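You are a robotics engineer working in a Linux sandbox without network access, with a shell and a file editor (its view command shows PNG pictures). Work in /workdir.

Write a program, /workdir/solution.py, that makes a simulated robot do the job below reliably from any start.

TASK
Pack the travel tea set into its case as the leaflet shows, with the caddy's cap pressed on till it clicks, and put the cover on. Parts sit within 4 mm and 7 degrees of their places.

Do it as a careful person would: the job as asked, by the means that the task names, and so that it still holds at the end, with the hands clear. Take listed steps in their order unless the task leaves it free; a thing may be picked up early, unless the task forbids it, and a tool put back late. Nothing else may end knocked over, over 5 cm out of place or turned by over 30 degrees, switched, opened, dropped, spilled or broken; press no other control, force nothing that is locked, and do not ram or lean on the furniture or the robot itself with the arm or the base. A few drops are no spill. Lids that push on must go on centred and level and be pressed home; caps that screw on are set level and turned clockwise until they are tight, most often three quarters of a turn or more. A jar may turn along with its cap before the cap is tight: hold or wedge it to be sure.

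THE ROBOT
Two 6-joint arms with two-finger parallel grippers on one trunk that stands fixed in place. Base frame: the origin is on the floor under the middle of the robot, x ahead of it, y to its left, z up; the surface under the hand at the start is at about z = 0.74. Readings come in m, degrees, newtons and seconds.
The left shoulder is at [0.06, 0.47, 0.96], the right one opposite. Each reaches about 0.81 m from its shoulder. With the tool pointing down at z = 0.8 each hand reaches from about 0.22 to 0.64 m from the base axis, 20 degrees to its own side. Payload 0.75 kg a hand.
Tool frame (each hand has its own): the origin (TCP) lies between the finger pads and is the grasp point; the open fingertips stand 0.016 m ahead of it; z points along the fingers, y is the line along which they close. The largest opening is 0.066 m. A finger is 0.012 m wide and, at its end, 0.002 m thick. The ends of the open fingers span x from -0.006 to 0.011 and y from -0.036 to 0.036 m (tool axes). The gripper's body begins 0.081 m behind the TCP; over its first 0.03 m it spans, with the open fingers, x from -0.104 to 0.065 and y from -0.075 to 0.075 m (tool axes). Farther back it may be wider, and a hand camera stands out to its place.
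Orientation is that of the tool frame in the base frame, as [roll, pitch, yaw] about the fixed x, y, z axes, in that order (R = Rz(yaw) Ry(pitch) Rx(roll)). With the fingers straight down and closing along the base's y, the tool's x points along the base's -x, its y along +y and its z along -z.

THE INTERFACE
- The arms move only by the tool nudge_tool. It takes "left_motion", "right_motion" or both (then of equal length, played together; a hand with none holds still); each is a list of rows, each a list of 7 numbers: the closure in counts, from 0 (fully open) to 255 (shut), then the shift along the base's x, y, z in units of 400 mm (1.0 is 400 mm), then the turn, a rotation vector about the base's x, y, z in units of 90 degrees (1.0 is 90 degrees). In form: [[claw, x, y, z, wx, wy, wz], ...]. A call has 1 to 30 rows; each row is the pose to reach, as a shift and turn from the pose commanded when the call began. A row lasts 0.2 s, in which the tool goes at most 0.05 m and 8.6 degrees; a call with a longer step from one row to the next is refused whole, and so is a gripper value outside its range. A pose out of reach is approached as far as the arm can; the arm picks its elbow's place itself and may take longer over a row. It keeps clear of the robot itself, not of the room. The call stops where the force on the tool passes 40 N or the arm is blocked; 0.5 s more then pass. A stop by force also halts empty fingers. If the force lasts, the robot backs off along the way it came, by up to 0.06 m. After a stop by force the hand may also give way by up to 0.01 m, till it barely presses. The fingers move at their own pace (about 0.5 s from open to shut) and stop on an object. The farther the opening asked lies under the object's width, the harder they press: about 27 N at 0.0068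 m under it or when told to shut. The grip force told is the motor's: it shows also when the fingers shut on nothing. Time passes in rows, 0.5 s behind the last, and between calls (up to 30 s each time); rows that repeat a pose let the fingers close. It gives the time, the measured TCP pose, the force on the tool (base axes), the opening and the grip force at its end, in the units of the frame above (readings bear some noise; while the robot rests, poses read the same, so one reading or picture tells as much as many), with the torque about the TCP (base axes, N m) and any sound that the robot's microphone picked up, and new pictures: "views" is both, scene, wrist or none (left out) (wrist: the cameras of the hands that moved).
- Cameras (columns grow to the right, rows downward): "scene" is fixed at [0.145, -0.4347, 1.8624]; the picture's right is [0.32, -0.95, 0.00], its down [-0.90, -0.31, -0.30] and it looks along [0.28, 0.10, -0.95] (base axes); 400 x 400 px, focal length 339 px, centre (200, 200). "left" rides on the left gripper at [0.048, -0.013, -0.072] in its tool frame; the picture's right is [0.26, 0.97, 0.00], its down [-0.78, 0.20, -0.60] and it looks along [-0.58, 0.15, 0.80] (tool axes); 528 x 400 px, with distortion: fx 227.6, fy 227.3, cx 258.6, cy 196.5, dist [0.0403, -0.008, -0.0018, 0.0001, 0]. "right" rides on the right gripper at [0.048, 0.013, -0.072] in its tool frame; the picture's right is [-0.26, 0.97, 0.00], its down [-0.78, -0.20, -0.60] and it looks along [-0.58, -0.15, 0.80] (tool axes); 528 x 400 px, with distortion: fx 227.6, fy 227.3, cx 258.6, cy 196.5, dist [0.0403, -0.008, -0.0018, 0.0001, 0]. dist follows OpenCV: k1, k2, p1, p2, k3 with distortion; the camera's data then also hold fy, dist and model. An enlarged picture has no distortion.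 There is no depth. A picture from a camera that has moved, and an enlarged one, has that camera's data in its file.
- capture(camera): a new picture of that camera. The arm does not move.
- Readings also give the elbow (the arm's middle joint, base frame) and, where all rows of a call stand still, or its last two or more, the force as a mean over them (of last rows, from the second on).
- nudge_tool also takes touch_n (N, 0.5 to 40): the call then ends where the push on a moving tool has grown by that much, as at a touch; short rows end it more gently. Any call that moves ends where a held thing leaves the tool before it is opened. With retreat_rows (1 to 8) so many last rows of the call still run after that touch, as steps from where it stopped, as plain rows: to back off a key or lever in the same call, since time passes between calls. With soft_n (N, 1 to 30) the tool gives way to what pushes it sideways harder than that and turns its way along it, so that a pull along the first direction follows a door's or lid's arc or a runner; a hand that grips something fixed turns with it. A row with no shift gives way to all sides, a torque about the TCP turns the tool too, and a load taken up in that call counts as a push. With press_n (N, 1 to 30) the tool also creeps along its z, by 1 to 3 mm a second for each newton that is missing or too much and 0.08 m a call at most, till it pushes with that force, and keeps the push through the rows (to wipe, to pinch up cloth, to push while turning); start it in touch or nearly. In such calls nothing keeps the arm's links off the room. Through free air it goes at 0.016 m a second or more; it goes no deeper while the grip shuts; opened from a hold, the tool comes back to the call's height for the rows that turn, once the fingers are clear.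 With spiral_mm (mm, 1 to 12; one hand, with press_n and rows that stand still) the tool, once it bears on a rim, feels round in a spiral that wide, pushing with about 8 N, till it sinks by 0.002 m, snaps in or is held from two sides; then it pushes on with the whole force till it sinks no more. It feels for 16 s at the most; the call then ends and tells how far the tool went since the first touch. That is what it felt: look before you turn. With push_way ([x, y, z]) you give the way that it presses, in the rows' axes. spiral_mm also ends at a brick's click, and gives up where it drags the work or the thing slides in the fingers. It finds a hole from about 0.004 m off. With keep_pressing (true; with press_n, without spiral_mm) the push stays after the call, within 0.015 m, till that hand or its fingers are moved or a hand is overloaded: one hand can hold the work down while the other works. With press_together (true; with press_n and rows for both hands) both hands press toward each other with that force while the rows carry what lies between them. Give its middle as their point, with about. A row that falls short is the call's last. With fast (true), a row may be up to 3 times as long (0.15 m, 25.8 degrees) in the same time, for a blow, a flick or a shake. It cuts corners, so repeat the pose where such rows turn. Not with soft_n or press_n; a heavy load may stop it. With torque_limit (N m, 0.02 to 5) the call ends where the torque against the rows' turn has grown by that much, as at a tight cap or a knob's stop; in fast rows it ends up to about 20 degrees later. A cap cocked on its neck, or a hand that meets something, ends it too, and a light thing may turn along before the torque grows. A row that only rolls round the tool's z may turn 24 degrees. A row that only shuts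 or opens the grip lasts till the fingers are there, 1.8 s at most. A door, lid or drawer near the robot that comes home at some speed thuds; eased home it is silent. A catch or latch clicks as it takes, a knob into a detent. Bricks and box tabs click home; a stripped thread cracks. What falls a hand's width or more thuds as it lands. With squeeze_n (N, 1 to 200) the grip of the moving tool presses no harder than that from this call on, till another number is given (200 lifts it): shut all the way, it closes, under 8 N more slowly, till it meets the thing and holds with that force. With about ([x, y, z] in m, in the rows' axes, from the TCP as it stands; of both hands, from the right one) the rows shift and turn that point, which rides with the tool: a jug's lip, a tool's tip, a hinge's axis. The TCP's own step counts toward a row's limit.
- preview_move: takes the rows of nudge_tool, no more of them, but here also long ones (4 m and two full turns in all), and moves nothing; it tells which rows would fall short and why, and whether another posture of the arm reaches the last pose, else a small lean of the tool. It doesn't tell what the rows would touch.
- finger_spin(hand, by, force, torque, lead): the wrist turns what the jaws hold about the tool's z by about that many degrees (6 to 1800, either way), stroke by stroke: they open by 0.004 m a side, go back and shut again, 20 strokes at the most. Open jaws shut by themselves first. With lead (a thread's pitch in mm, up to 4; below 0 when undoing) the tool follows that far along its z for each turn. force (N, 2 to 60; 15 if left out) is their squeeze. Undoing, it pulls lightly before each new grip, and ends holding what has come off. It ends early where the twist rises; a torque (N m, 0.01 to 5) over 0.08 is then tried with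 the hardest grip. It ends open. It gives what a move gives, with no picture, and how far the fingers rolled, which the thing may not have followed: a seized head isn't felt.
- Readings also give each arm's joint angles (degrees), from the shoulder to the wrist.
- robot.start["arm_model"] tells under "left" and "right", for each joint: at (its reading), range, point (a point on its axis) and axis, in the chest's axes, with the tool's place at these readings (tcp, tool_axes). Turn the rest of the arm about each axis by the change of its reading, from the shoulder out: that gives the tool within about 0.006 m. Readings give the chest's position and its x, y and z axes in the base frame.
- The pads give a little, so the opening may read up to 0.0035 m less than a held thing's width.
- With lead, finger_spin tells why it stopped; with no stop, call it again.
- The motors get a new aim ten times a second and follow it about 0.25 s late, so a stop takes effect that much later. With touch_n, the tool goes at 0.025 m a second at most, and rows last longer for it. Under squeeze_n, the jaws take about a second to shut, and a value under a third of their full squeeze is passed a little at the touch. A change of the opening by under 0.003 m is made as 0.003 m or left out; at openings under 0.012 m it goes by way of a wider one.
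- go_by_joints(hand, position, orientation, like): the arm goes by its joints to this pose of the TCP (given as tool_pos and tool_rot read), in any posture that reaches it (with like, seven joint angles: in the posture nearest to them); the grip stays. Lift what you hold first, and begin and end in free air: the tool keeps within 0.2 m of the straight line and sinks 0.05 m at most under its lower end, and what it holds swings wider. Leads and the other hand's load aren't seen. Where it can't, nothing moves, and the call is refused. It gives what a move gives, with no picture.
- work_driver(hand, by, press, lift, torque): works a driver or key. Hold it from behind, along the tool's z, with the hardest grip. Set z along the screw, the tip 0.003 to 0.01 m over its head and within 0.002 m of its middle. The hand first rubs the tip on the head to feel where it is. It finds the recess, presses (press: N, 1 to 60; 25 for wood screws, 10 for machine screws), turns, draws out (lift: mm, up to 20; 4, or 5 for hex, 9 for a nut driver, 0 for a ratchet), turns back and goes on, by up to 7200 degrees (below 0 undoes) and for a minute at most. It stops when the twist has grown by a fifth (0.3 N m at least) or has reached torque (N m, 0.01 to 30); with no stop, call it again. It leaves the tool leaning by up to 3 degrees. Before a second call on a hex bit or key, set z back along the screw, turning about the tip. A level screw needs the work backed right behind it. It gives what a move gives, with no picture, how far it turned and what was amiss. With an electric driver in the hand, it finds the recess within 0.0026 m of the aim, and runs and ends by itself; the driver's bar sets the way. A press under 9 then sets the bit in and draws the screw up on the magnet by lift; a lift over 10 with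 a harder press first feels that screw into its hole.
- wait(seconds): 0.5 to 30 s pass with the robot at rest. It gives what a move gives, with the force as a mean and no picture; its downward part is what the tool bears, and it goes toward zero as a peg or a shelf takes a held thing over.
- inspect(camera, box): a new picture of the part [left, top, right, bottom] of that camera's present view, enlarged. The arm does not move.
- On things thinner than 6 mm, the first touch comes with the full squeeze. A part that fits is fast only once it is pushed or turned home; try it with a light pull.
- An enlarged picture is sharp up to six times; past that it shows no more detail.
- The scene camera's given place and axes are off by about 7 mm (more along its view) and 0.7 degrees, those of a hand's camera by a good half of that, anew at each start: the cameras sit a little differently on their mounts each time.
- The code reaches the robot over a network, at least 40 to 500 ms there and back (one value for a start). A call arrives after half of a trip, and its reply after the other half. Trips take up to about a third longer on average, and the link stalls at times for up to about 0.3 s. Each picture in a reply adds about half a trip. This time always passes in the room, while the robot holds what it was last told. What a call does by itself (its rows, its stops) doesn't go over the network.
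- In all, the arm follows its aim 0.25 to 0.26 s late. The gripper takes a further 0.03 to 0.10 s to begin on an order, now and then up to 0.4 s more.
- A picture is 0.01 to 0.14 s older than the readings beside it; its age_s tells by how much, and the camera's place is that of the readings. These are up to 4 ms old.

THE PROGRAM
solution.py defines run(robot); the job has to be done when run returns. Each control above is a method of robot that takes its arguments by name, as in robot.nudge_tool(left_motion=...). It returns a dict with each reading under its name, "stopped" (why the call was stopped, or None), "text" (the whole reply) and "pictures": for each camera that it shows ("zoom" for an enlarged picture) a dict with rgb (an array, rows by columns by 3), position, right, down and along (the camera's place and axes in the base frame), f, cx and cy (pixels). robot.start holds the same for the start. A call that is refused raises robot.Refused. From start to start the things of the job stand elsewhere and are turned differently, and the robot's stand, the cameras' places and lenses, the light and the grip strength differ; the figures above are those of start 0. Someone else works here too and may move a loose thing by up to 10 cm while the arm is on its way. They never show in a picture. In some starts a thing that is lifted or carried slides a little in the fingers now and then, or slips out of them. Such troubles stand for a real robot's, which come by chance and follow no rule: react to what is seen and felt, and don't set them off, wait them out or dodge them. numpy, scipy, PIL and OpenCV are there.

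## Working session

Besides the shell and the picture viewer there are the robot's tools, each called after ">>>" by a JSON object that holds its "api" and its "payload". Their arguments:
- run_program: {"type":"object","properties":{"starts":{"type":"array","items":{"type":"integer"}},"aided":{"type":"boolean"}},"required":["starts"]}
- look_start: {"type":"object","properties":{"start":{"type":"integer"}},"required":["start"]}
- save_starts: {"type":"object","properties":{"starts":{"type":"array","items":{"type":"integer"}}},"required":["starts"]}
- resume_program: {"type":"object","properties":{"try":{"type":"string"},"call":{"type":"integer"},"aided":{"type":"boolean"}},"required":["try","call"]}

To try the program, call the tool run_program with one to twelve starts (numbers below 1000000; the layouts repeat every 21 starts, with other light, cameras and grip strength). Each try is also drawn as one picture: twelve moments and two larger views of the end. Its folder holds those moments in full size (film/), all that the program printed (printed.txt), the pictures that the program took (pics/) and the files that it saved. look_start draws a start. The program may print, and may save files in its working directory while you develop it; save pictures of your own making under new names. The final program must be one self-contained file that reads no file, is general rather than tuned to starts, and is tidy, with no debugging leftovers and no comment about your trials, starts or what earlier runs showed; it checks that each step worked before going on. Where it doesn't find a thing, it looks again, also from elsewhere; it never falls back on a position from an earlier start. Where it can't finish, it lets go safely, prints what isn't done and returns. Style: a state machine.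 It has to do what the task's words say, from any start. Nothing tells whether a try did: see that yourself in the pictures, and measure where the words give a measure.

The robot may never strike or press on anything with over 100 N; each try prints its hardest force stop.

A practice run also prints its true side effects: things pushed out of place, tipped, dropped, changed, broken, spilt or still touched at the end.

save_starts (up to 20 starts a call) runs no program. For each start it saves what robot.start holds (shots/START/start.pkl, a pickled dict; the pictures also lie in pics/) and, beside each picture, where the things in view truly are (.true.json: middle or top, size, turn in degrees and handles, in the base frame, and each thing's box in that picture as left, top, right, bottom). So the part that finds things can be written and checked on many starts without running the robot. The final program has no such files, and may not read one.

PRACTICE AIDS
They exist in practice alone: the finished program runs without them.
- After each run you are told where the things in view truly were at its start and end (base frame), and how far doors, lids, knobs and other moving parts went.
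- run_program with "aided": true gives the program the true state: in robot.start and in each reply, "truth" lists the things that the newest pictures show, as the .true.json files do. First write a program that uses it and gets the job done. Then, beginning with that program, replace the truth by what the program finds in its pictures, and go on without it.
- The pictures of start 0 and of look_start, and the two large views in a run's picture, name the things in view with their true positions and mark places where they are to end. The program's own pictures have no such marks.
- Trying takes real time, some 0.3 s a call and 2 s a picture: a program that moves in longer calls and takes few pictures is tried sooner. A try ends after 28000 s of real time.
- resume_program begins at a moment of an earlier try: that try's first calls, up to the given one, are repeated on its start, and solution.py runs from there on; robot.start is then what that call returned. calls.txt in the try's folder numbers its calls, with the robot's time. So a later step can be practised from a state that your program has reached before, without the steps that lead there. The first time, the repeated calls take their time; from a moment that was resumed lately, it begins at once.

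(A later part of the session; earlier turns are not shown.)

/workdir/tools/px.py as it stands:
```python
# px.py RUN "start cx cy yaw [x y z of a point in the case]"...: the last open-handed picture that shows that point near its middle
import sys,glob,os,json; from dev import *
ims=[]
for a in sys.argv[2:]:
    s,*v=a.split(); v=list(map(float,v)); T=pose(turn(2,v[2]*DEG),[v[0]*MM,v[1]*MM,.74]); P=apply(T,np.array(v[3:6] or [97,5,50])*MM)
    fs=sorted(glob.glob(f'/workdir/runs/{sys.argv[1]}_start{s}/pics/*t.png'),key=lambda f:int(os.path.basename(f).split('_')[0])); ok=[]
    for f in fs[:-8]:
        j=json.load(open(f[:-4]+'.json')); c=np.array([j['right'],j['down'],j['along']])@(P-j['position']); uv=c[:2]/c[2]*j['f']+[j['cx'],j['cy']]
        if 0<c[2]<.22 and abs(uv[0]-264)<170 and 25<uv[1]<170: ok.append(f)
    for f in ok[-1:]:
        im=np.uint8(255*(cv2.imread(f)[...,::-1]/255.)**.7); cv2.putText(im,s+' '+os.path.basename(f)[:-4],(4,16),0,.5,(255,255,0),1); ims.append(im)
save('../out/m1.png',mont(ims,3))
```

View /workdir/out/m1.png

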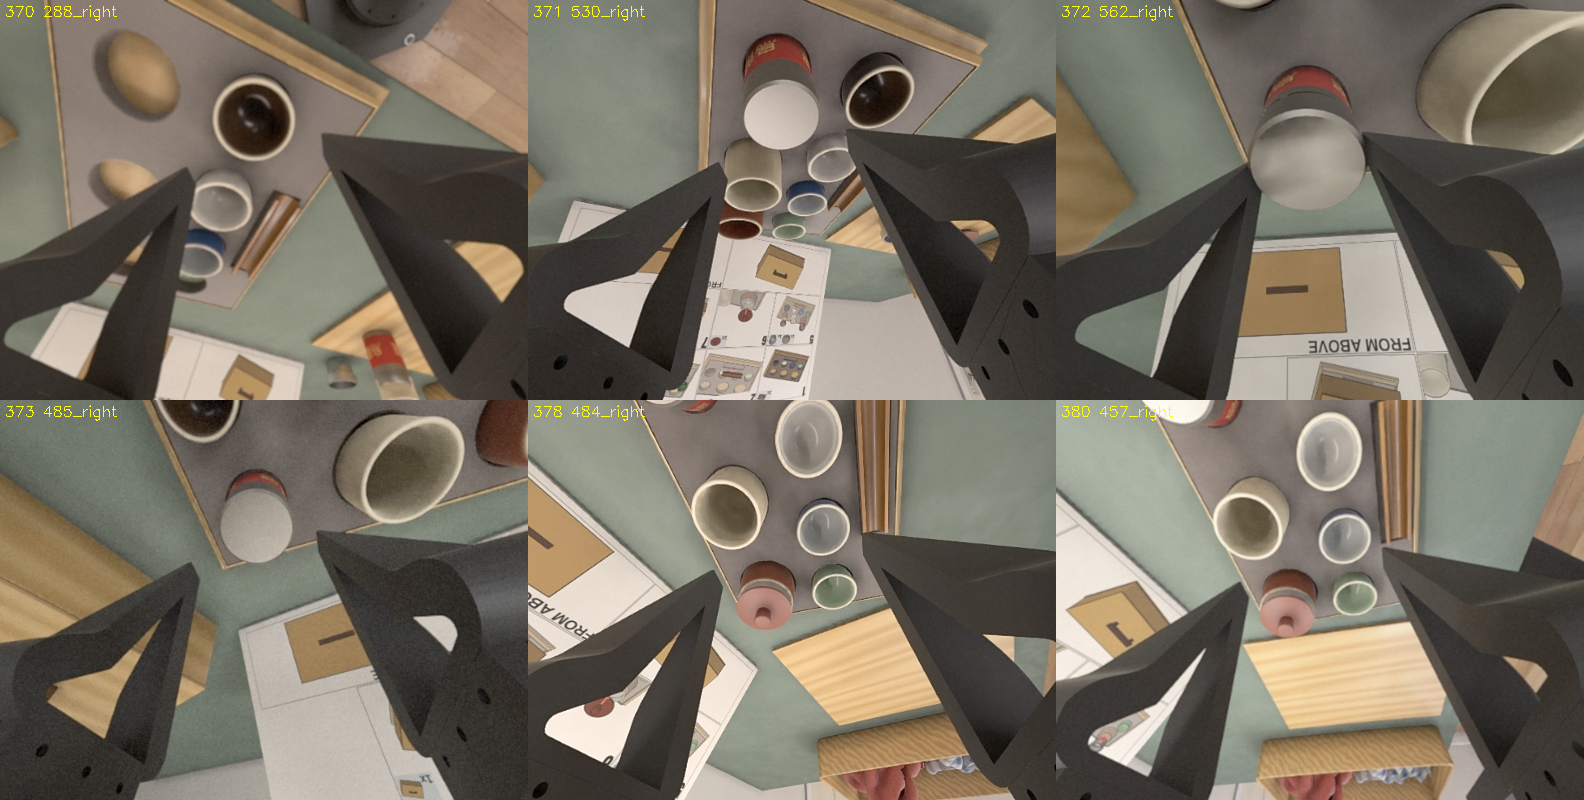

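```bash
cd /workdir/tools; python px.py 045 "370 407 -239 -178 92 47 70" "370 407 -239 -178 5 47 70" "372 491 -148 -85 102 -24 40" "378 482 -362 -105 102 -10 40" "380 480 -354 -86 102 -24 40" "374 518 -242 -97 -88 47 60"
```

```text
(no output)
```

View /workdir/out/m1.png

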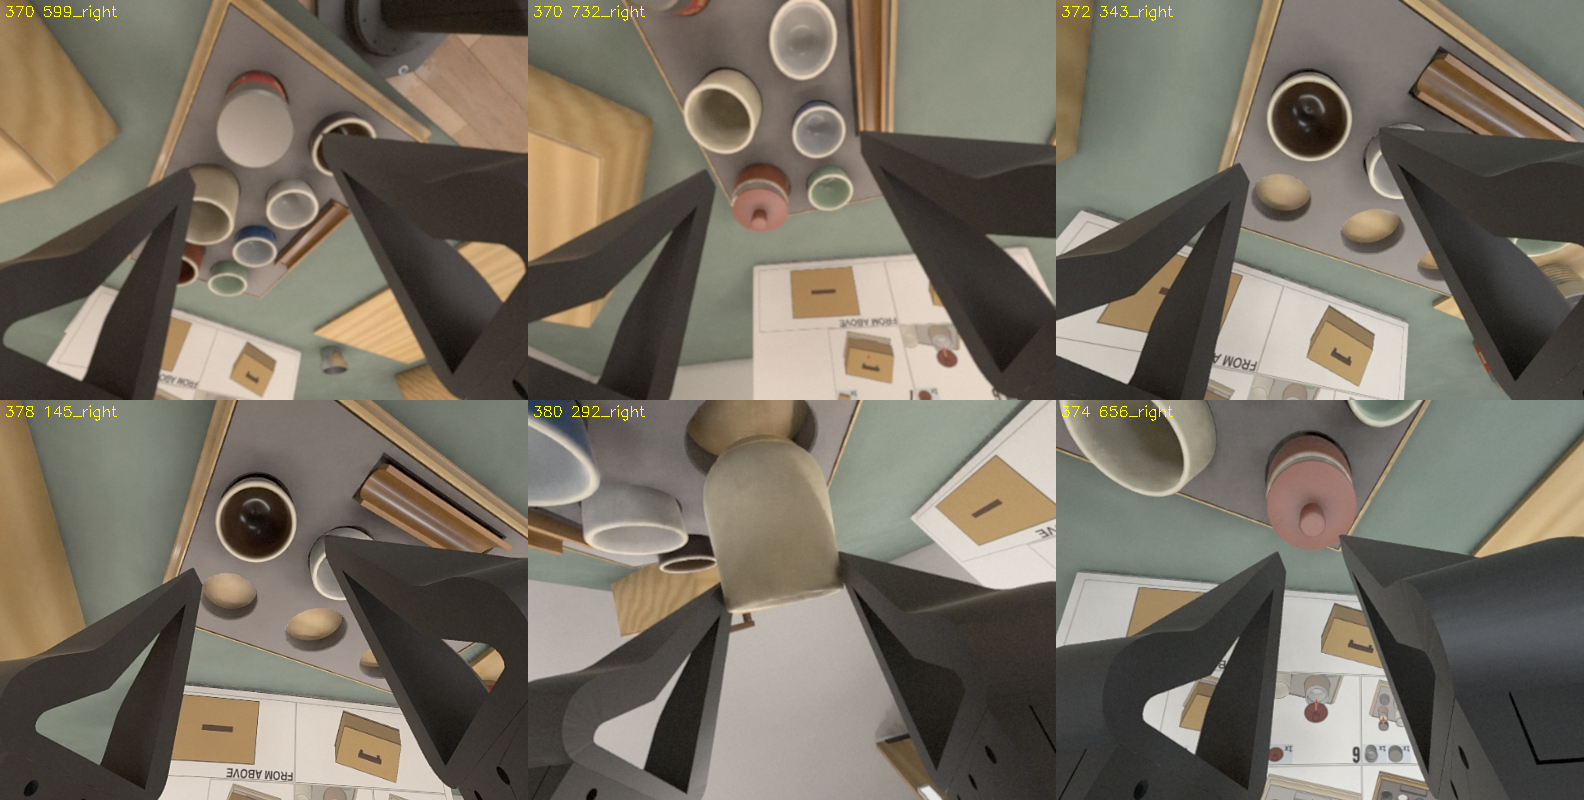

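>>> {"api": "run_program", "payload": {"starts": [381,382,383,384,385,386,387,388,389,390,391,392]}}

```text
start 381: the program ran to its end; ended at 1087 s after 638 calls; force stops 0; side effects: none; picture: runs/046_start381/film.png
truly, at the start (base frame, m): fitted tea case middle [0.567, -0.213, 0.753], turned -89.0 degrees; clay brewing pot middle [0.64, 0.062, 0.771], turned -141.0 degrees; sharing pitcher middle [0.63, 0.212, 0.778], turned -90.0 degrees; sealed travel caddy middle [0.724, 0.216, 0.771], turned -85.0 degrees; tasting cup middle [0.47, 0.028, 0.765], turned -90.0 degrees; tasting cup middle [0.47, 0.212, 0.765], turned -90.0 degrees; tasting cup middle [0.388, -0.034, 0.761], turned -163.0 degrees; tasting cup middle [0.48, 0.11, 0.765], turned -72.0 degrees; steel infuser middle [0.55, 0.028, 0.766], turned -90.0 degrees; clay pot lid middle [0.55, 0.212, 0.761], turned -90.0 degrees; bamboo tea scoop middle [0.412, 0.133, 0.755], turned -91.0 degrees; bamboo case cover middle [0.492, -0.561, 0.8], turned 129.0 degrees; travel caddy cap middle [0.55, 0.12, 0.756], turned -90.0 degrees; tea ware board middle [0.51, 0.12, 0.744], turned -90.0 degrees; checked towel middle [0.444, 0.45, 0.762], its own corners [[0.352, 0.549, 0.771], [0.352, 0.343, 0.774], [0.539, 0.356, 0.746], [0.55, 0.567, 0.746]], 36% lying open
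truly, at the end (base frame, m): fitted tea case middle [0.567, -0.213, 0.753], turned -89.0 degrees; clay brewing pot middle [0.611, -0.125, 0.773], turned 171.0 degrees; sharing pitcher middle [0.613, -0.217, 0.78], turned -143.0 degrees; sealed travel caddy middle [0.616, -0.304, 0.781], turned -70.0 degrees; tasting cup middle [0.541, -0.11, 0.767], turned -110.0 degrees; tasting cup middle [0.542, -0.18, 0.767], turned -125.0 degrees; tasting cup middle [0.544, -0.247, 0.767], turned 93.0 degrees; steel infuser middle [0.613, -0.124, 0.788], turned -97.0 degrees; clay pot lid middle [0.613, -0.124, 0.813], turned -151.0 degrees; bamboo tea scoop middle [0.497, -0.214, 0.768], turned 91.0 degrees; bamboo case cover middle [0.567, -0.214, 0.81], turned -89.0 degrees; travel caddy cap middle [0.616, -0.304, 0.81], turned -134.0 degrees; checked towel middle [0.444, 0.45, 0.762], its own corners [[0.352, 0.549, 0.771], [0.352, 0.343, 0.774], [0.539, 0.356, 0.746], [0.55, 0.567, 0.746]], 36% lying open
The set is packed and covered.

start 382: the program ran to its end; ended at 1250 s after 648 calls; force stops 0; side effects: none; picture: runs/046_start382/film.png
truly, at the start (base frame, m): fitted tea case middle [0.508, -0.169, 0.753], turned -88.0 degrees; clay brewing pot middle [0.595, 0.181, 0.771], turned 164.0 degrees; sharing pitcher middle [0.58, 0.262, 0.778], turned -90.0 degrees; sealed travel caddy middle [0.676, 0.256, 0.771], turned -121.0 degrees; tasting cup middle [0.413, 0.091, 0.765], turned 30.0 degrees; tasting cup middle [0.42, 0.262, 0.765], turned -90.0 degrees; tasting cup middle [0.304, 0.042, 0.765], turned -174.0 degrees; tasting cup middle [0.42, 0.17, 0.765], turned -90.0 degrees; steel infuser middle [0.583, 0.083, 0.766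], turned -166.0 degrees; clay pot lid middle [0.5, 0.262, 0.761], turned -90.0 degrees; bamboo tea scoop middle [0.347, 0.194, 0.755], turned -97.0 degrees; bamboo case cover middle [0.451, -0.509, 0.8], turned 42.0 degrees; travel caddy cap middle [0.5, 0.17, 0.756], turned -90.0 degrees; tea ware board middle [0.46, 0.17, 0.744], turned -90.0 degrees; checked towel middle [0.394, 0.5, 0.762], its own corners [[0.302, 0.599, 0.771], [0.302, 0.393, 0.774], [0.489, 0.406, 0.746], [0.5, 0.617, 0.746]], 36% lying open; bamboo washing basket middle [0.5, 0.5, 0.777], turned -90.0 degrees
truly, at the end (base frame, m): fitted tea case middle [0.508, -0.169, 0.753], turned -88.0 degrees; clay brewing pot middle [0.552, -0.079, 0.773], turned 149.0 degrees; sharing pitcher middle [0.555, -0.171, 0.78], turned -142.0 degrees; sealed travel caddy middle [0.559, -0.259, 0.781], turned 170.0 degrees; tasting cup middle [0.479, -0.068, 0.767], turned 10.0 degrees; tasting cup middle [0.482, -0.136, 0.767], turned -140.0 degrees; tasting cup middle [0.485, -0.203, 0.767], turned 154.0 degrees; tasting cup middle [0.487, -0.271, 0.767], turned -125.0 degrees; steel infuser middle [0.551, -0.078, 0.788], turned 157.0 degrees; clay pot lid middle [0.551, -0.078, 0.813], turned -160.0 degrees; bamboo tea scoop middle [0.435, -0.172, 0.768], turned -88.0 degrees; bamboo case cover middle [0.507, -0.169, 0.81], turned 92.0 degrees; travel caddy cap middle [0.559, -0.259, 0.81], turned 179.0 degrees; checked towel middle [0.394, 0.5, 0.762], its own corners [[0.302, 0.599, 0.771], [0.302, 0.393, 0.774], [0.489, 0.406, 0.746], [0.5, 0.617, 0.746]], 36% lying open; bamboo washing basket middle [0.5, 0.5, 0.777], turned -90.0 degrees
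The lid has slid in the fingers.
The set is packed and covered.

start 383: the program ran to its end; ended at 967 s after 501 calls; force stops 0; side effects: none; picture: runs/046_start383/film.png
truly, at the start (base frame, m): fitted tea case middle [0.465, -0.171, 0.753], turned 0.0 degrees; clay brewing pot middle [0.669, 0.265, 0.763], turned -90.0 degrees; sharing pitcher middle [0.666, 0.175, 0.77], turned -61.0 degrees; sealed travel caddy middle [0.58, 0.078, 0.779], turned -90.0 degrees; tasting cup middle [0.42, 0.078, 0.765], turned -90.0 degrees; tasting cup middle [0.42, 0.262, 0.765], turned -90.0 degrees; tasting cup middle [0.275, 0.101, 0.76], turned 110.0 degrees; tasting cup middle [0.463, 0.167, 0.765], turned 8.0 degrees; steel infuser middle [0.5, 0.078, 0.766], turned -90.0 degrees; clay pot lid middle [0.5, 0.262, 0.761], turned -90.0 degrees; bamboo tea scoop middle [0.36, 0.175, 0.755], turned 146.0 degrees; bamboo case cover middle [0.437, -0.543, 0.8], turned -52.0 degrees; travel caddy cap middle [0.569, 0.141, 0.756], turned -93.0 degrees; tea ware board middle [0.46, 0.17, 0.744], turned -90.0 degrees
truly, at the end (base frame, m): fitted tea case middle [0.465, -0.171, 0.753], turned 0.0 degrees; clay brewing pot middle [0.377, -0.123, 0.773], turned -108.0 degrees; sharing pitcher middle [0.472, -0.125, 0.78], turned -95.0 degrees; sealed travel caddy middle [0.558, -0.124, 0.781], turned -107.0 degrees; tasting cup middle [0.364, -0.195, 0.767], turned -74.0 degrees; tasting cup middle [0.431, -0.196, 0.767], turned -142.0 degrees; tasting cup middle [0.5, -0.196, 0.767], turned 66.0 degrees; tasting cup middle [0.568, -0.196, 0.767], turned -64.0 degrees; steel infuser middle [0.499, 0.076, 0.766], turned -86.0 degrees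; clay pot lid middle [0.5, 0.262, 0.761], turned -90.0 degrees; bamboo tea scoop middle [0.464, -0.242, 0.768], turned 180.0 degrees; bamboo case cover middle [0.437, -0.543, 0.8], turned -52.0 degrees; travel caddy cap middle [0.555, 0.134, 0.756], turned -4.0 degrees; checked towel middle [0.394, 0.5, 0.762], its own corners [[0.302, 0.599, 0.771], [0.302, 0.393, 0.774], [0.489, 0.406, 0.746], [0.5, 0.617, 0.746]], 36% lying open; bamboo washing basket middle [0.5, 0.5, 0.777], turned -90.0 degrees; red t-shirt middle [0.599, 0.507, 0.783], its own corners (two of the hem, then the upper outer ends) [[0.518, 0.519, 0.747], [0.607, 0.534, 0.746], [0.618, 0.407, 0.746], [0.545, 0.583, 0.747]], the middle of its top edge [0.687, 0.447, 0.747], 16% lying open
Held up: stopped in row 7 (left hand): the held thing left the tool; the commanded pose is now the measured one
The pot has slipped out of the fingers.
The caddy has slid in the fingers.
The caddy has slid in the fingers.
Held up: stopped in row 6 (left hand): the held thing left the tool; the commanded pose is now the measured one
The cap has slipped out of the fingers.
Not done: cap, infuser, lid, cover

start 384: the program ran to its end; ended at 1173 s after 628 calls; force stops 0; side effects: none; picture: runs/046_start384/film.png
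truly, at the start (base frame, m): fitted tea case middle [0.505, -0.137, 0.753], turned -93.0 degrees; clay brewing pot middle [0.674, 0.12, 0.763], turned -159.0 degrees; sharing pitcher middle [0.61, 0.303, 0.778], turned -147.0 degrees; sealed travel caddy middle [0.673, 0.218, 0.771], turned -109.0 degrees; tasting cup middle [0.442, 0.071, 0.765], turned 151.0 degrees; tasting cup middle [0.42, 0.262, 0.765], turned -90.0 degrees; tasting cup middle [0.349, 0.126, 0.765], turned -79.0 degrees; tasting cup middle [0.42, 0.17, 0.765], turned -90.0 degrees; steel infuser middle [0.536, 0.069, 0.766], turned -122.0 degrees; clay pot lid middle [0.5, 0.262, 0.761], turned -90.0 degrees; bamboo tea scoop middle [0.309, 0.243, 0.755], turned 54.0 degrees; bamboo case cover middle [0.443, -0.488, 0.8], turned -16.0 degrees; travel caddy cap middle [0.488, 0.183, 0.756], turned -67.0 degrees; tea ware board middle [0.46, 0.17, 0.744], turned -90.0 degrees; checked towel middle [0.394, 0.5, 0.762], its own corners [[0.302, 0.599, 0.771], [0.302, 0.393, 0.774], [0.489, 0.406, 0.746], [0.5, 0.617, 0.746]], 36% lying open; bamboo washing basket middle [0.5, 0.5, 0.777], turned -90.0 degrees
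truly, at the end (base frame, m): fitted tea case middle [0.505, -0.137, 0.753], turned -93.0 degrees; clay brewing pot middle [0.558, -0.051, 0.773], turned 161.0 degrees; sealed travel caddy middle [0.548, -0.231, 0.781], turned -165.0 degrees; tasting cup middle [0.487, -0.034, 0.767], turned 145.0 degrees; tasting cup middle [0.484, -0.101, 0.767], turned -137.0 degrees; tasting cup middle [0.48, -0.169, 0.767], turned -126.0 degrees; tasting cup middle [0.477, -0.237, 0.767], turned -138.0 degrees; steel infuser middle [0.557, -0.051, 0.788], turned -149.0 degrees; clay pot lid middle [0.556, -0.051, 0.813], turned -149.0 degrees; bamboo tea scoop middle [0.436, -0.132, 0.768], turned 87.0 degrees; bamboo case cover middle [0.506, -0.137, 0.81], turned 87.0 degrees; travel caddy cap middle [0.548, -0.231, 0.81], turned -159.0 degrees; checked towel middle [0.394, 0.5, 0.762], its own corners [[0.302, 0.599, 0.771], [0.302, 0.393, 0.774], [0.489, 0.406, 0.746], [0.5, 0.617, 0.746]], 36% lying open; bamboo washing basket middle [0.5, 0.5, 0.777], turned -90.0 degrees; red t-shirt middle [0.599, 0.508, 0.783], its own corners (two of the hem, then the upper outer ends) [[0.518, 0.519, 0.747], [0.607, 0.534, 0.746], [0.618, 0.407, 0.746], [0.545, 0.583, 0.747]], the middle of its top edge [0.687, 0.447, 0.747], 16% lying open
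The blue cup has slid in the fingers.
The caddy has slid in the fingers.
Held up: out of reach
The set is packed and covered.

start 385: the program ran to its end; ended at 1079 s after 587 calls; force stops 0; side effects: none; picture: runs/046_start385/film.png
truly, at the start (base frame, m): fitted tea case middle [0.475, -0.103, 0.753], turned 171.0 degrees; clay brewing pot middle [0.58, 0.27, 0.771], turned -90.0 degrees; sharing pitcher middle [0.679, 0.386, 0.77], turned -147.0 degrees; sealed travel caddy middle [0.58, 0.178, 0.779], turned -90.0 degrees; tasting cup middle [0.501, 0.146, 0.765], turned 47.0 degrees; tasting cup middle [0.42, 0.362, 0.765], turned -90.0 degrees; tasting cup middle [0.582, 0.11, 0.757], turned -107.0 degrees; tasting cup middle [0.392, 0.294, 0.765], turned 103.0 degrees; steel infuser middle [0.671, 0.292, 0.758], turned -163.0 degrees; clay pot lid middle [0.494, 0.337, 0.761], turned 145.0 degrees; bamboo tea scoop middle [0.34, 0.32, 0.755], turned -90.0 degrees; bamboo case cover middle [0.475, -0.451, 0.8], turned -117.0 degrees; travel caddy cap middle [0.508, 0.227, 0.756], turned -98.0 degrees; tea ware board middle [0.46, 0.27, 0.744], turned -90.0 degrees; bamboo washing basket middle [0.5, 0.6, 0.777], turned -90.0 degrees; checked towel middle [0.394, 0.6, 0.762], its own corners [[0.302, 0.699, 0.771], [0.302, 0.493, 0.774], [0.489, 0.506, 0.746], [0.5, 0.717, 0.746]], 36% lying open
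truly, at the end (base frame, m): fitted tea case middle [0.475, -0.103, 0.753], turned 171.0 degrees; clay brewing pot middle [0.553, -0.163, 0.773], turned -145.0 degrees; sharing pitcher middle [0.463, -0.148, 0.78], turned 91.0 degrees; tasting cup middle [0.578, -0.096, 0.767], turned -39.0 degrees; tasting cup middle [0.512, -0.084, 0.767], turned -168.0 degrees; tasting cup middle [0.444, -0.074, 0.767], turned -85.0 degrees; tasting cup middle [0.377, -0.064, 0.767], turned 96.0 degrees; steel infuser middle [0.553, -0.163, 0.788], turned 117.0 degrees; clay pot lid middle [0.552, -0.164, 0.813], turned 74.0 degrees; bamboo tea scoop middle [0.487, -0.032, 0.768], turned 171.0 degrees; bamboo case cover middle [0.474, -0.103, 0.81], turned 171.0 degrees; checked towel middle [0.394, 0.6, 0.762], its own corners [[0.302, 0.699, 0.771], [0.302, 0.493, 0.774], [0.489, 0.506, 0.746], [0.5, 0.717, 0.746]], 36% lying open; bamboo washing basket middle [0.5, 0.6, 0.777], turned -90.0 degrees; red t-shirt middle [0.599, 0.607, 0.783], its own corners (two of the hem, then the upper outer ends) [[0.518, 0.619, 0.747], [0.607, 0.634, 0.746], [0.618, 0.507, 0.746], [0.545, 0.683, 0.747]], the middle of its top edge [0.687, 0.547, 0.747], 16% lying open
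The pitcher has slid in the fingers.
The set is packed and covered.

start 386: the program ran to its end; ended at 1218 s after 647 calls; force stops 0; side effects: none; picture: runs/046_start386/film.png
truly, at the start (base frame, m): fitted tea case middle [0.504, -0.164, 0.753], turned -90.0 degrees; clay brewing pot middle [0.58, 0.17, 0.771], turned -90.0 degrees; sharing pitcher middle [0.676, 0.252, 0.77], turned 112.0 degrees; sealed travel caddy middle [0.664, 0.147, 0.771], turned -158.0 degrees; tasting cup middle [0.472, 0.076, 0.765], turned -153.0 degrees; tasting cup middle [0.42, 0.262, 0.765], turned -90.0 degrees; tasting cup middle [0.316, 0.102, 0.765], turned -65.0 degrees; tasting cup middle [0.4, 0.193, 0.765], turned -91.0 degrees; steel infuser middle [0.55, 0.078, 0.766], turned -20.0 degrees; clay pot lid middle [0.533, 0.266, 0.761], turned -39.0 degrees; bamboo tea scoop middle [0.34, 0.22, 0.755], turned -90.0 degrees; bamboo case cover middle [0.537, -0.52, 0.8], turned -160.0 degrees; travel caddy cap middle [0.464, 0.157, 0.756], turned 94.0 degrees; tea ware board middle [0.46, 0.17, 0.744], turned -90.0 degrees; travel tea set leaflet middle [0.734, -0.148, 0.873], turned -90.0 degrees; checked towel middle [0.394, 0.5, 0.762], its own corners [[0.302, 0.599, 0.771], [0.302, 0.393, 0.774], [0.489, 0.406, 0.746], [0.5, 0.617, 0.746]], 36% lying open
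truly, at the end (base frame, m): fitted tea case middle [0.504, -0.164, 0.753], turned -90.0 degrees; clay brewing pot middle [0.552, -0.075, 0.773], turned -143.0 degrees; sharing pitcher middle [0.552, -0.167, 0.78], turned 49.0 degrees; sealed travel caddy middle [0.552, -0.255, 0.781], turned 141.0 degrees; tasting cup middle [0.48, -0.062, 0.767], turned -160.0 degrees; tasting cup middle [0.48, -0.13, 0.767], turned -133.0 degrees; tasting cup middle [0.48, -0.198, 0.767], turned -92.0 degrees; tasting cup middle [0.48, -0.265, 0.767], turned -126.0 degrees; steel infuser middle [0.55, -0.077, 0.788], turned -42.0 degrees; clay pot lid middle [0.551, -0.076, 0.813], turned -98.0 degrees; bamboo tea scoop middle [0.432, -0.164, 0.768], turned -90.0 degrees; bamboo case cover middle [0.505, -0.163, 0.81], turned -90.0 degrees; travel caddy cap middle [0.552, -0.255, 0.81], turned 13.0 degrees; checked towel middle [0.394, 0.5, 0.762], its own corners [[0.302, 0.599, 0.771], [0.302, 0.393, 0.774], [0.489, 0.406, 0.746], [0.5, 0.617, 0.746]], 36% lying open; bamboo washing basket middle [0.5, 0.5, 0.777], turned -90.0 degrees
The set is packed and covered.

start 387: the program ran to its end; ended at 1205 s after 605 calls; force stops 0; side effects: none; picture: runs/046_start387/film.png
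truly, at the start (base frame, m): fitted tea case middle [0.474, -0.21, 0.753], turned 76.0 degrees; clay brewing pot middle [0.58, 0.17, 0.771], turned -90.0 degrees; sharing pitcher middle [0.678, 0.205, 0.77], turned -24.0 degrees; sealed travel caddy middle [0.601, 0.093, 0.779], turned -128.0 degrees; tasting cup middle [0.42, 0.078, 0.765], turned -90.0 degrees; tasting cup middle [0.392, 0.244, 0.765], turned -59.0 degrees; tasting cup middle [0.348, 0.117, 0.765], turned -92.0 degrees; tasting cup middle [0.573, 0.261, 0.765], turned 8.0 degrees; steel infuser middle [0.499, 0.1, 0.766], turned -15.0 degrees; clay pot lid middle [0.5, 0.262, 0.761], turned -90.0 degrees; bamboo tea scoop middle [0.31, 0.233, 0.755], turned 111.0 degrees; bamboo case cover middle [0.482, -0.553, 0.8], turned 17.0 degrees; travel caddy cap middle [0.5, 0.17, 0.756], turned -90.0 degrees; tea ware board middle [0.46, 0.17, 0.744], turned -90.0 degrees
truly, at the end (base frame, m): fitted tea case middle [0.475, -0.21, 0.753], turned 76.0 degrees; clay brewing pot middle [0.408, -0.283, 0.773], turned -178.0 degrees; sharing pitcher middle [0.432, -0.194, 0.78], turned -42.0 degrees; sealed travel caddy middle [0.452, -0.109, 0.781], turned -119.0 degrees; tasting cup middle [0.473, -0.314, 0.767], turned -150.0 degrees; tasting cup middle [0.49, -0.249, 0.767], turned -110.0 degrees; tasting cup middle [0.507, -0.182, 0.767], turned -124.0 degrees; steel infuser middle [0.407, -0.283, 0.788], turned -112.0 degrees; clay pot lid middle [0.407, -0.284, 0.813], turned -158.0 degrees; bamboo tea scoop middle [0.546, -0.228, 0.768], turned 75.0 degrees; bamboo case cover middle [0.475, -0.211, 0.81], turned 75.0 degrees; travel caddy cap middle [0.452, -0.109, 0.81], turned -74.0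 degrees; checked towel middle [0.394, 0.5, 0.762], its own corners [[0.302, 0.599, 0.771], [0.302, 0.393, 0.774], [0.489, 0.406, 0.746], [0.5, 0.617, 0.746]], 36% lying open; bamboo washing basket middle [0.5, 0.5, 0.777], turned -90.0 degrees
The set is packed and covered.

start 388: the program ran to its end; ended at 999 s after 581 calls; force stops 0; side effects: none; picture: runs/046_start388/film.png
truly, at the start (base frame, m): fitted tea case middle [0.514, -0.263, 0.753], turned -84.0 degrees; clay brewing pot middle [0.576, 0.065, 0.771], turned -90.0 degrees; sharing pitcher middle [0.637, 0.148, 0.774], turned -148.0 degrees; sealed travel caddy middle [0.523, -0.017, 0.779], turned -176.0 degrees; tasting cup middle [0.416, 0.012, 0.765], turned 163.0 degrees; tasting cup middle [0.417, 0.159, 0.765], turned -90.0 degrees; tasting cup middle [0.315, -0.072, 0.765], turned -145.0 degrees; tasting cup middle [0.39, 0.088, 0.765], turned -83.0 degrees; steel infuser middle [0.664, 0.067, 0.758], turned -171.0 degrees; clay pot lid middle [0.497, 0.158, 0.761], turned -90.0 degrees; bamboo tea scoop middle [0.336, 0.117, 0.755], turned -90.0 degrees; bamboo case cover middle [0.481, -0.651, 0.8], turned 170.0 degrees; travel caddy cap middle [0.496, 0.066, 0.756], turned -90.0 degrees; tea ware board middle [0.456, 0.066, 0.744], turned -90.0 degrees
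truly, at the end (base frame, m): fitted tea case middle [0.514, -0.263, 0.753], turned -84.0 degrees; clay brewing pot middle [0.551, -0.171, 0.773], turned -139.0 degrees; sharing pitcher middle [0.562, -0.262, 0.78], turned -166.0 degrees; sealed travel caddy middle [0.571, -0.349, 0.781], turned 152.0 degrees; tasting cup middle [0.48, -0.164, 0.767], turned 144.0 degrees; tasting cup middle [0.487, -0.232, 0.767], turned -114.0 degrees; tasting cup middle [0.495, -0.3, 0.767], turned 180.0 degrees; tasting cup middle [0.502, -0.367, 0.767], turned -112.0 degrees; steel infuser middle [0.551, -0.17, 0.788], turned -132.0 degrees; clay pot lid middle [0.55, -0.169, 0.813], turned -154.0 degrees; bamboo tea scoop middle [0.444, -0.272, 0.768], turned 97.0 degrees; bamboo case cover middle [0.515, -0.264, 0.81], turned -84.0 degrees; travel caddy cap middle [0.571, -0.349, 0.81], turned -146.0 degrees; checked towel middle [0.394, 0.4, 0.762], its own corners [[0.302, 0.499, 0.771], [0.302, 0.293, 0.774], [0.489, 0.306, 0.746], [0.5, 0.517, 0.746]], 36% lying open
The set is packed and covered.

start 389: the program ran to its end; ended at 1164 s after 621 calls; force stops 0; side effects: none; picture: runs/046_start389/film.png
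truly, at the start (base frame, m): fitted tea case middle [0.524, -0.156, 0.753], turned -88.0 degrees; clay brewing pot middle [0.675, 0.198, 0.763], turned -104.0 degrees; sharing pitcher middle [0.638, 0.277, 0.774], turned -85.0 degrees; sealed travel caddy middle [0.58, 0.078, 0.779], turned -90.0 degrees; tasting cup middle [0.411, 0.087, 0.765], turned -85.0 degrees; tasting cup middle [0.42, 0.262, 0.765], turned -90.0 degrees; tasting cup middle [0.307, 0.012, 0.76], turned -14.0 degrees; tasting cup middle [0.42, 0.17, 0.765], turned -90.0 degrees; steel infuser middle [0.49, 0.071, 0.766], turned 167.0 degrees; clay pot lid middle [0.5, 0.262, 0.761], turned -90.0 degrees; bamboo tea scoop middle [0.303, 0.237, 0.755], turned -46.0 degrees; bamboo case cover middle [0.484, -0.489, 0.8], turned -98.0 degrees; travel caddy cap middle [0.5, 0.17, 0.756], turned -90.0 degrees; tea ware board middle [0.46, 0.17, 0.744], turned -90.0 degrees
truly, at the end (base frame, m): fitted tea case middle [0.524, -0.156, 0.753], turned -88.0 degrees; clay brewing pot middle [0.569, -0.065, 0.773], turned -139.0 degrees; sealed travel caddy middle [0.575, -0.246, 0.781], turned -148.0 degrees; tasting cup middle [0.496, -0.054, 0.767], turned -105.0 degrees; tasting cup middle [0.497, -0.123, 0.767], turned -134.0 degrees; tasting cup middle [0.5, -0.191, 0.767], turned -129.0 degrees; tasting cup middle [0.505, -0.258, 0.767], turned -138.0 degrees; steel infuser middle [0.567, -0.066, 0.788], turned 160.0 degrees; clay pot lid middle [0.568, -0.065, 0.813], turned -160.0 degrees; bamboo tea scoop middle [0.452, -0.159, 0.768], turned -88.0 degrees; bamboo case cover middle [0.523, -0.156, 0.81], turned -88.0 degrees; travel caddy cap middle [0.575, -0.246, 0.81], turned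 -155.0 degrees; checked towel middle [0.394, 0.5, 0.762], its own corners [[0.302, 0.599, 0.771], [0.302, 0.393, 0.774], [0.489, 0.406, 0.746], [0.5, 0.617, 0.746]], 36% lying open; bamboo washing basket middle [0.5, 0.5, 0.777], turned -90.0 degrees
The white cup has slid in the fingers.
The caddy has slid in the fingers.
The set is packed and covered.

start 390: the program ran to its end; ended at 1319 s after 654 calls; force stops 0; side effects: none; picture: runs/046_start390/film.png
truly, at the start (base frame, m): fitted tea case middle [0.502, -0.188, 0.753], turned -80.0 degrees; clay brewing pot middle [0.677, 0.17, 0.763], turned -9.0 degrees; sharing pitcher middle [0.567, 0.307, 0.778], turned 4.0 degrees; sealed travel caddy middle [0.67, 0.295, 0.771], turned 111.0 degrees; tasting cup middle [0.388, 0.088, 0.765], turned 179.0 degrees; tasting cup middle [0.482, 0.252, 0.765], turned -7.0 degrees; tasting cup middle [0.274, 0.043, 0.76], turned 64.0 degrees; tasting cup middle [0.393, 0.171, 0.765], turned 177.0 degrees; steel infuser middle [0.501, 0.079, 0.766], turned -89.0 degrees; clay pot lid middle [0.573, 0.23, 0.761], turned 91.0 degrees; bamboo tea scoop middle [0.34, 0.177, 0.755], turned -86.0 degrees; bamboo case cover middle [0.436, -0.522, 0.8], turned -151.0 degrees; travel caddy cap middle [0.519, 0.152, 0.756], turned -126.0 degrees; tea ware board middle [0.46, 0.17, 0.744], turned -89.0 degrees; checked towel middle [0.394, 0.5, 0.762], its own corners [[0.302, 0.599, 0.771], [0.302, 0.393, 0.774], [0.489, 0.406, 0.746], [0.5, 0.617, 0.746]], 36% lying open; bamboo washing basket middle [0.5, 0.5, 0.777], turned -90.0 degrees
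truly, at the end (base frame, m): fitted tea case middle [0.502, -0.188, 0.753], turned -80.0 degrees; clay brewing pot middle [0.535, -0.092, 0.773], turned -73.0 degrees; sharing pitcher middle [0.55, -0.184, 0.78], turned -2.0 degrees; sealed travel caddy middle [0.565, -0.27, 0.781], turned -26.0 degrees; tasting cup middle [0.463, -0.092, 0.767], turned 163.0 degrees; tasting cup middle [0.474, -0.159, 0.767], turned -73.0 degrees; tasting cup middle [0.485, -0.225, 0.767], turned -37.0 degrees; tasting cup middle [0.497, -0.292, 0.767], turned 140.0 degrees; steel infuser middle [0.535, -0.092, 0.788], turned -114.0 degrees; clay pot lid middle [0.535, -0.093, 0.813], turned 26.0 degrees; bamboo tea scoop middle [0.433, -0.199, 0.768], turned -81.0 degrees; bamboo case cover middle [0.503, -0.188, 0.81], turned -80.0 degrees; travel caddy cap middle [0.565, -0.27, 0.81], turned -171.0 degrees; checked towel middle [0.394, 0.5, 0.762], its own corners [[0.302, 0.599, 0.771], [0.302, 0.393, 0.774], [0.489, 0.406, 0.746], [0.5, 0.617, 0.746]], 36% lying open; bamboo washing basket middle [0.5, 0.5, 0.777], turned -90.0 degrees
The white cup has slid in the fingers.
The white cup has slid in the fingers.
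The white cup has slid in the fingers.
The set is packed and covered.

start 391: the program ran to its end; ended at 1448 s after 676 calls; force stops 0; side effects: none; picture: runs/046_start391/film.png
truly, at the start (base frame, m): fitted tea case middle [0.407, -0.239, 0.753], turned -178.0 degrees; clay brewing pot middle [0.673, 0.257, 0.763], turned 155.0 degrees; sharing pitcher middle [0.596, 0.166, 0.778], turned -80.0 degrees; sealed travel caddy middle [0.539, 0.098, 0.779], turned 0.0 degrees; tasting cup middle [0.283, 0.181, 0.761], turned 93.0 degrees; tasting cup middle [0.405, 0.224, 0.765], turned 121.0 degrees; tasting cup middle [0.453, 0.068, 0.765], turned -125.0 degrees; tasting cup middle [0.397, 0.148, 0.765], turned 26.0 degrees; steel infuser middle [0.671, 0.124, 0.758], turned -94.0 degrees; clay pot lid middle [0.5, 0.262, 0.761], turned -90.0 degrees; bamboo tea scoop middle [0.34, 0.22, 0.755], turned -90.0 degrees; bamboo case cover middle [0.454, -0.545, 0.8], turned 140.0 degrees; travel caddy cap middle [0.498, 0.191, 0.756], turned 1.0 degrees; tea ware board middle [0.46, 0.17, 0.744], turned -90.0 degrees
truly, at the end (base frame, m): fitted tea case middle [0.407, -0.239, 0.753], turned -178.0 degrees; clay brewing pot middle [0.498, -0.282, 0.773], turned 86.0 degrees; sharing pitcher middle [0.405, -0.286, 0.78], turned -122.0 degrees; tasting cup middle [0.509, -0.21, 0.767], turned -51.0 degrees; tasting cup middle [0.44, -0.214, 0.767], turned 79.0 degrees; tasting cup middle [0.373, -0.215, 0.767], turned -97.0 degrees; steel infuser middle [0.498, -0.284, 0.788], turned 161.0 degrees; clay pot lid middle [0.498, -0.283, 0.813], turned -168.0 degrees; bamboo tea scoop middle [0.405, -0.166, 0.768], turned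 2.0 degrees; bamboo case cover middle [0.407, -0.239, 0.81], turned -178.0 degrees; checked towel middle [0.394, 0.5, 0.762], its own corners [[0.302, 0.599, 0.771], [0.302, 0.393, 0.774], [0.489, 0.406, 0.746], [0.5, 0.617, 0.746]], 36% lying open; bamboo washing basket middle [0.5, 0.5, 0.777], turned -90.0 degrees
The green cup has slid in the fingers.
The set is packed and covered.

start 392: the program ran to its end; ended at 1244 s after 693 calls; force stops 0; side effects: none; picture: runs/046_start392/film.png
truly, at the start (base frame, m): fitted tea case middle [0.462, -0.147, 0.753], turned -167.0 degrees; clay brewing pot middle [0.625, 0.172, 0.769], turned 120.0 degrees; sharing pitcher middle [0.597, 0.264, 0.778], turned -53.0 degrees; sealed travel caddy middle [0.579, 0.069, 0.779], turned -87.0 degrees; tasting cup middle [0.419, 0.062, 0.765], turned -87.0 degrees; tasting cup middle [0.411, 0.245, 0.765], turned -87.0 degrees; tasting cup middle [0.274, 0.046, 0.76], turned -88.0 degrees; tasting cup middle [0.425, 0.169, 0.765], turned -5.0 degrees; steel infuser middle [0.499, 0.065, 0.766], turned -87.0 degrees; clay pot lid middle [0.491, 0.249, 0.761], turned -87.0 degrees; bamboo tea scoop middle [0.333, 0.2, 0.755], turned -87.0 degrees; bamboo case cover middle [0.523, -0.518, 0.8], turned -162.0 degrees; travel caddy cap middle [0.495, 0.157, 0.756], turned -87.0 degrees; tea ware board middle [0.455, 0.155, 0.744], turned -87.0 degrees; checked towel middle [0.394, 0.5, 0.762], its own corners [[0.302, 0.599, 0.771], [0.302, 0.393, 0.774], [0.489, 0.406, 0.746], [0.5, 0.617, 0.746]], 36% lying open; bamboo washing basket middle [0.5, 0.5, 0.777], turned -90.0 degrees
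truly, at the end (base frame, m): fitted tea case middle [0.462, -0.147, 0.753], turned -167.0 degrees; clay brewing pot middle [0.558, -0.172, 0.773], turned -5.0 degrees; sharing pitcher middle [0.466, -0.192, 0.78], turned -72.0 degrees; tasting cup middle [0.557, -0.1, 0.767], turned -119.0 degrees; tasting cup middle [0.489, -0.115, 0.767], turned -116.0 degrees; tasting cup middle [0.424, -0.13, 0.767], turned -5.0 degrees; steel infuser middle [0.56, -0.172, 0.788], turned -138.0 degrees; clay pot lid middle [0.559, -0.171, 0.813], turned 159.0 degrees; bamboo tea scoop middle [0.447, -0.075, 0.768], turned -167.0 degrees; bamboo case cover middle [0.462, -0.147, 0.81], turned -167.0 degrees; bamboo washing basket middle [0.5, 0.5, 0.777], turned -90.0 degrees
The white cup has slid in the fingers.
Held up: stopped in row 6 (right hand): the held thing left the tool; the commanded pose is now the measured one
The pot has slipped out of the fingers.
The set is packed and covered.
```

```bash
cd /workdir; cmp solution.py sol_045.py && echo same; cd tools; export OMP_NUM_THREADS=1; cat <<'EOF' | python fe.py
381 567 -213 -89|pot 611 -125|inf 613 -124|lid 613 -124|scoop 497 -214
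382 508 -169 -88|pot 552 -79|inf 551 -78|lid 551 -78|scoop 435 -172
384 505 -137 -93|pot 558 -51|inf 557 -51|lid 556 -51|scoop 436 -132
385 475 -103 171|pot 553 -163|inf 553 -163|lid 552 -164|scoop 487 -32
386 504 -164 -90|pot 552 -75|inf 550 -77|lid 551 -76|scoop 432 -164
387 475 -210 76|pot 408 -283|inf 407 -283|lid 407 -284|scoop 546 -228
388 514 -263 -84|pot 551 -171|inf 551 -170|lid 550 -169|scoop 444 -272
389 524 -156 -88|pot 569 -65|inf 567 -66|lid 568 -65|scoop 452 -159
390 502 -188 -80|pot 535 -92|inf 535 -92|lid 535 -93|scoop 433 -199
391 407 -239 -178|pot 498 -282|inf 498 -284|lid 498 -283|scoop 405 -166
392 462 -147 -167|pot 558 -172|inf 560 -172|lid 559 -171|scoop 447 -75
EOF
cat px.py | head -60; ls ../runs/046_start383; cat ../runs/046_start383/printed.txt | tail -30
```

```text
same
381 pot 1.7 inf 0.6 lid 0.6 sco 1.5 | not listed: ['green cup', 'blue cup', 'white cup', 'black cup', 'pitcher', 'caddy', 'cap', 'cover']
382 pot 0.4 inf 1.7 lid 1.7 sco 1.6 | not listed: ['green cup', 'blue cup', 'white cup', 'black cup', 'pitcher', 'caddy', 'cap', 'cover']
384 pot 1.6 inf 0.7 lid 0.8 sco 2.7 | not listed: ['green cup', 'blue cup', 'white cup', 'black cup', 'pitcher', 'caddy', 'cap', 'cover']
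385 pot 1.6 inf 1.6 lid 2.7 sco 0.9 | not listed: ['green cup', 'blue cup', 'white cup', 'black cup', 'pitcher', 'caddy', 'cap', 'cover']
386 pot 1.4 inf 1.4 lid 0.0 sco 0.5 | not listed: ['green cup', 'blue cup', 'white cup', 'black cup', 'pitcher', 'caddy', 'cap', 'cover']
387 pot 1.0 inf 1.5 lid 1.1 sco 1.8 | not listed: ['green cup', 'blue cup', 'white cup', 'black cup', 'pitcher', 'caddy', 'cap', 'cover']
388 pot 0.7 inf 0.8 lid 2.2 sco 1.9 | not listed: ['green cup', 'blue cup', 'white cup', 'black cup', 'pitcher', 'caddy', 'cap', 'cover']
389 pot 1.8 inf 1.0 lid 1.4 sco 0.7 | not listed: ['green cup', 'blue cup', 'white cup', 'black cup', 'pitcher', 'caddy', 'cap', 'cover']
390 pot 2.3 inf 2.3 lid 2.0 sco 2.0 | not listed: ['green cup', 'blue cup', 'white cup', 'black cup', 'pitcher', 'caddy', 'cap', 'cover']
391 pot 1.7 inf 1.8 lid 1.4 sco 1.6 | not listed: ['green cup', 'blue cup', 'white cup', 'black cup', 'pitcher', 'caddy', 'cap', 'cover']
392 pot 1.0 inf 2.0 lid 2.1 sco 2.6 | not listed: ['green cup', 'blue cup', 'white cup', 'black cup', 'pitcher', 'caddy', 'cap', 'cover']
# px.py RUN "start cx cy yaw [x y z of a point in the case]"...: the last open-handed picture that shows that point near its middle
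import sys,glob,os,json; from dev import *
ims=[]
for a in sys.argv[2:]:
    s,*v=a.split(); v=list(map(float,v)); T=pose(turn(2,v[2]*DEG),[v[0]*MM,v[1]*MM,.74]); P=apply(T,np.array(v[3:6] or [97,5,50])*MM)
    fs=sorted(glob.glob(f'/workdir/runs/{sys.argv[1]}_start{s}/pics/*t.png'),key=lambda f:int(os.path.basename(f).split('_')[0])); ok=[]
    for f in fs[:-8]:
        j=json.load(open(f[:-4]+'.json')); c=np.array([j['right'],j['down'],j['along']])@(P-j['position']); uv=c[:2]/c[2]*j['f']+[j['cx'],j['cy']]
        if 0<c[2]<.22 and abs(uv[0]-264)<170 and 25<uv[1]<170: ok.append(f)
    for f in ok[-1:]:
        im=np.uint8(255*(cv2.imread(f)[...,::-1]/255.)**.7); cv2.putText(im,s+' '+os.path.basename(f)[:-4],(4,16),0,.5,(255,255,0),1); ims.append(im)
save('../out/m1.png',mont(ims,3))
calls.txt
film
film.png
pics
printed.txt
solution.py
Held up: stopped in row 7 (left hand): the held thing left the tool; the commanded pose is now the measured one
The pot has slipped out of the fingers.
The caddy has slid in the fingers.
The caddy has slid in the fingers.
Held up: stopped in row 6 (left hand): the held thing left the tool; the commanded pose is now the measured one
The cap has slipped out of the fingers.
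Not done: cap, infuser, lid, cover
```

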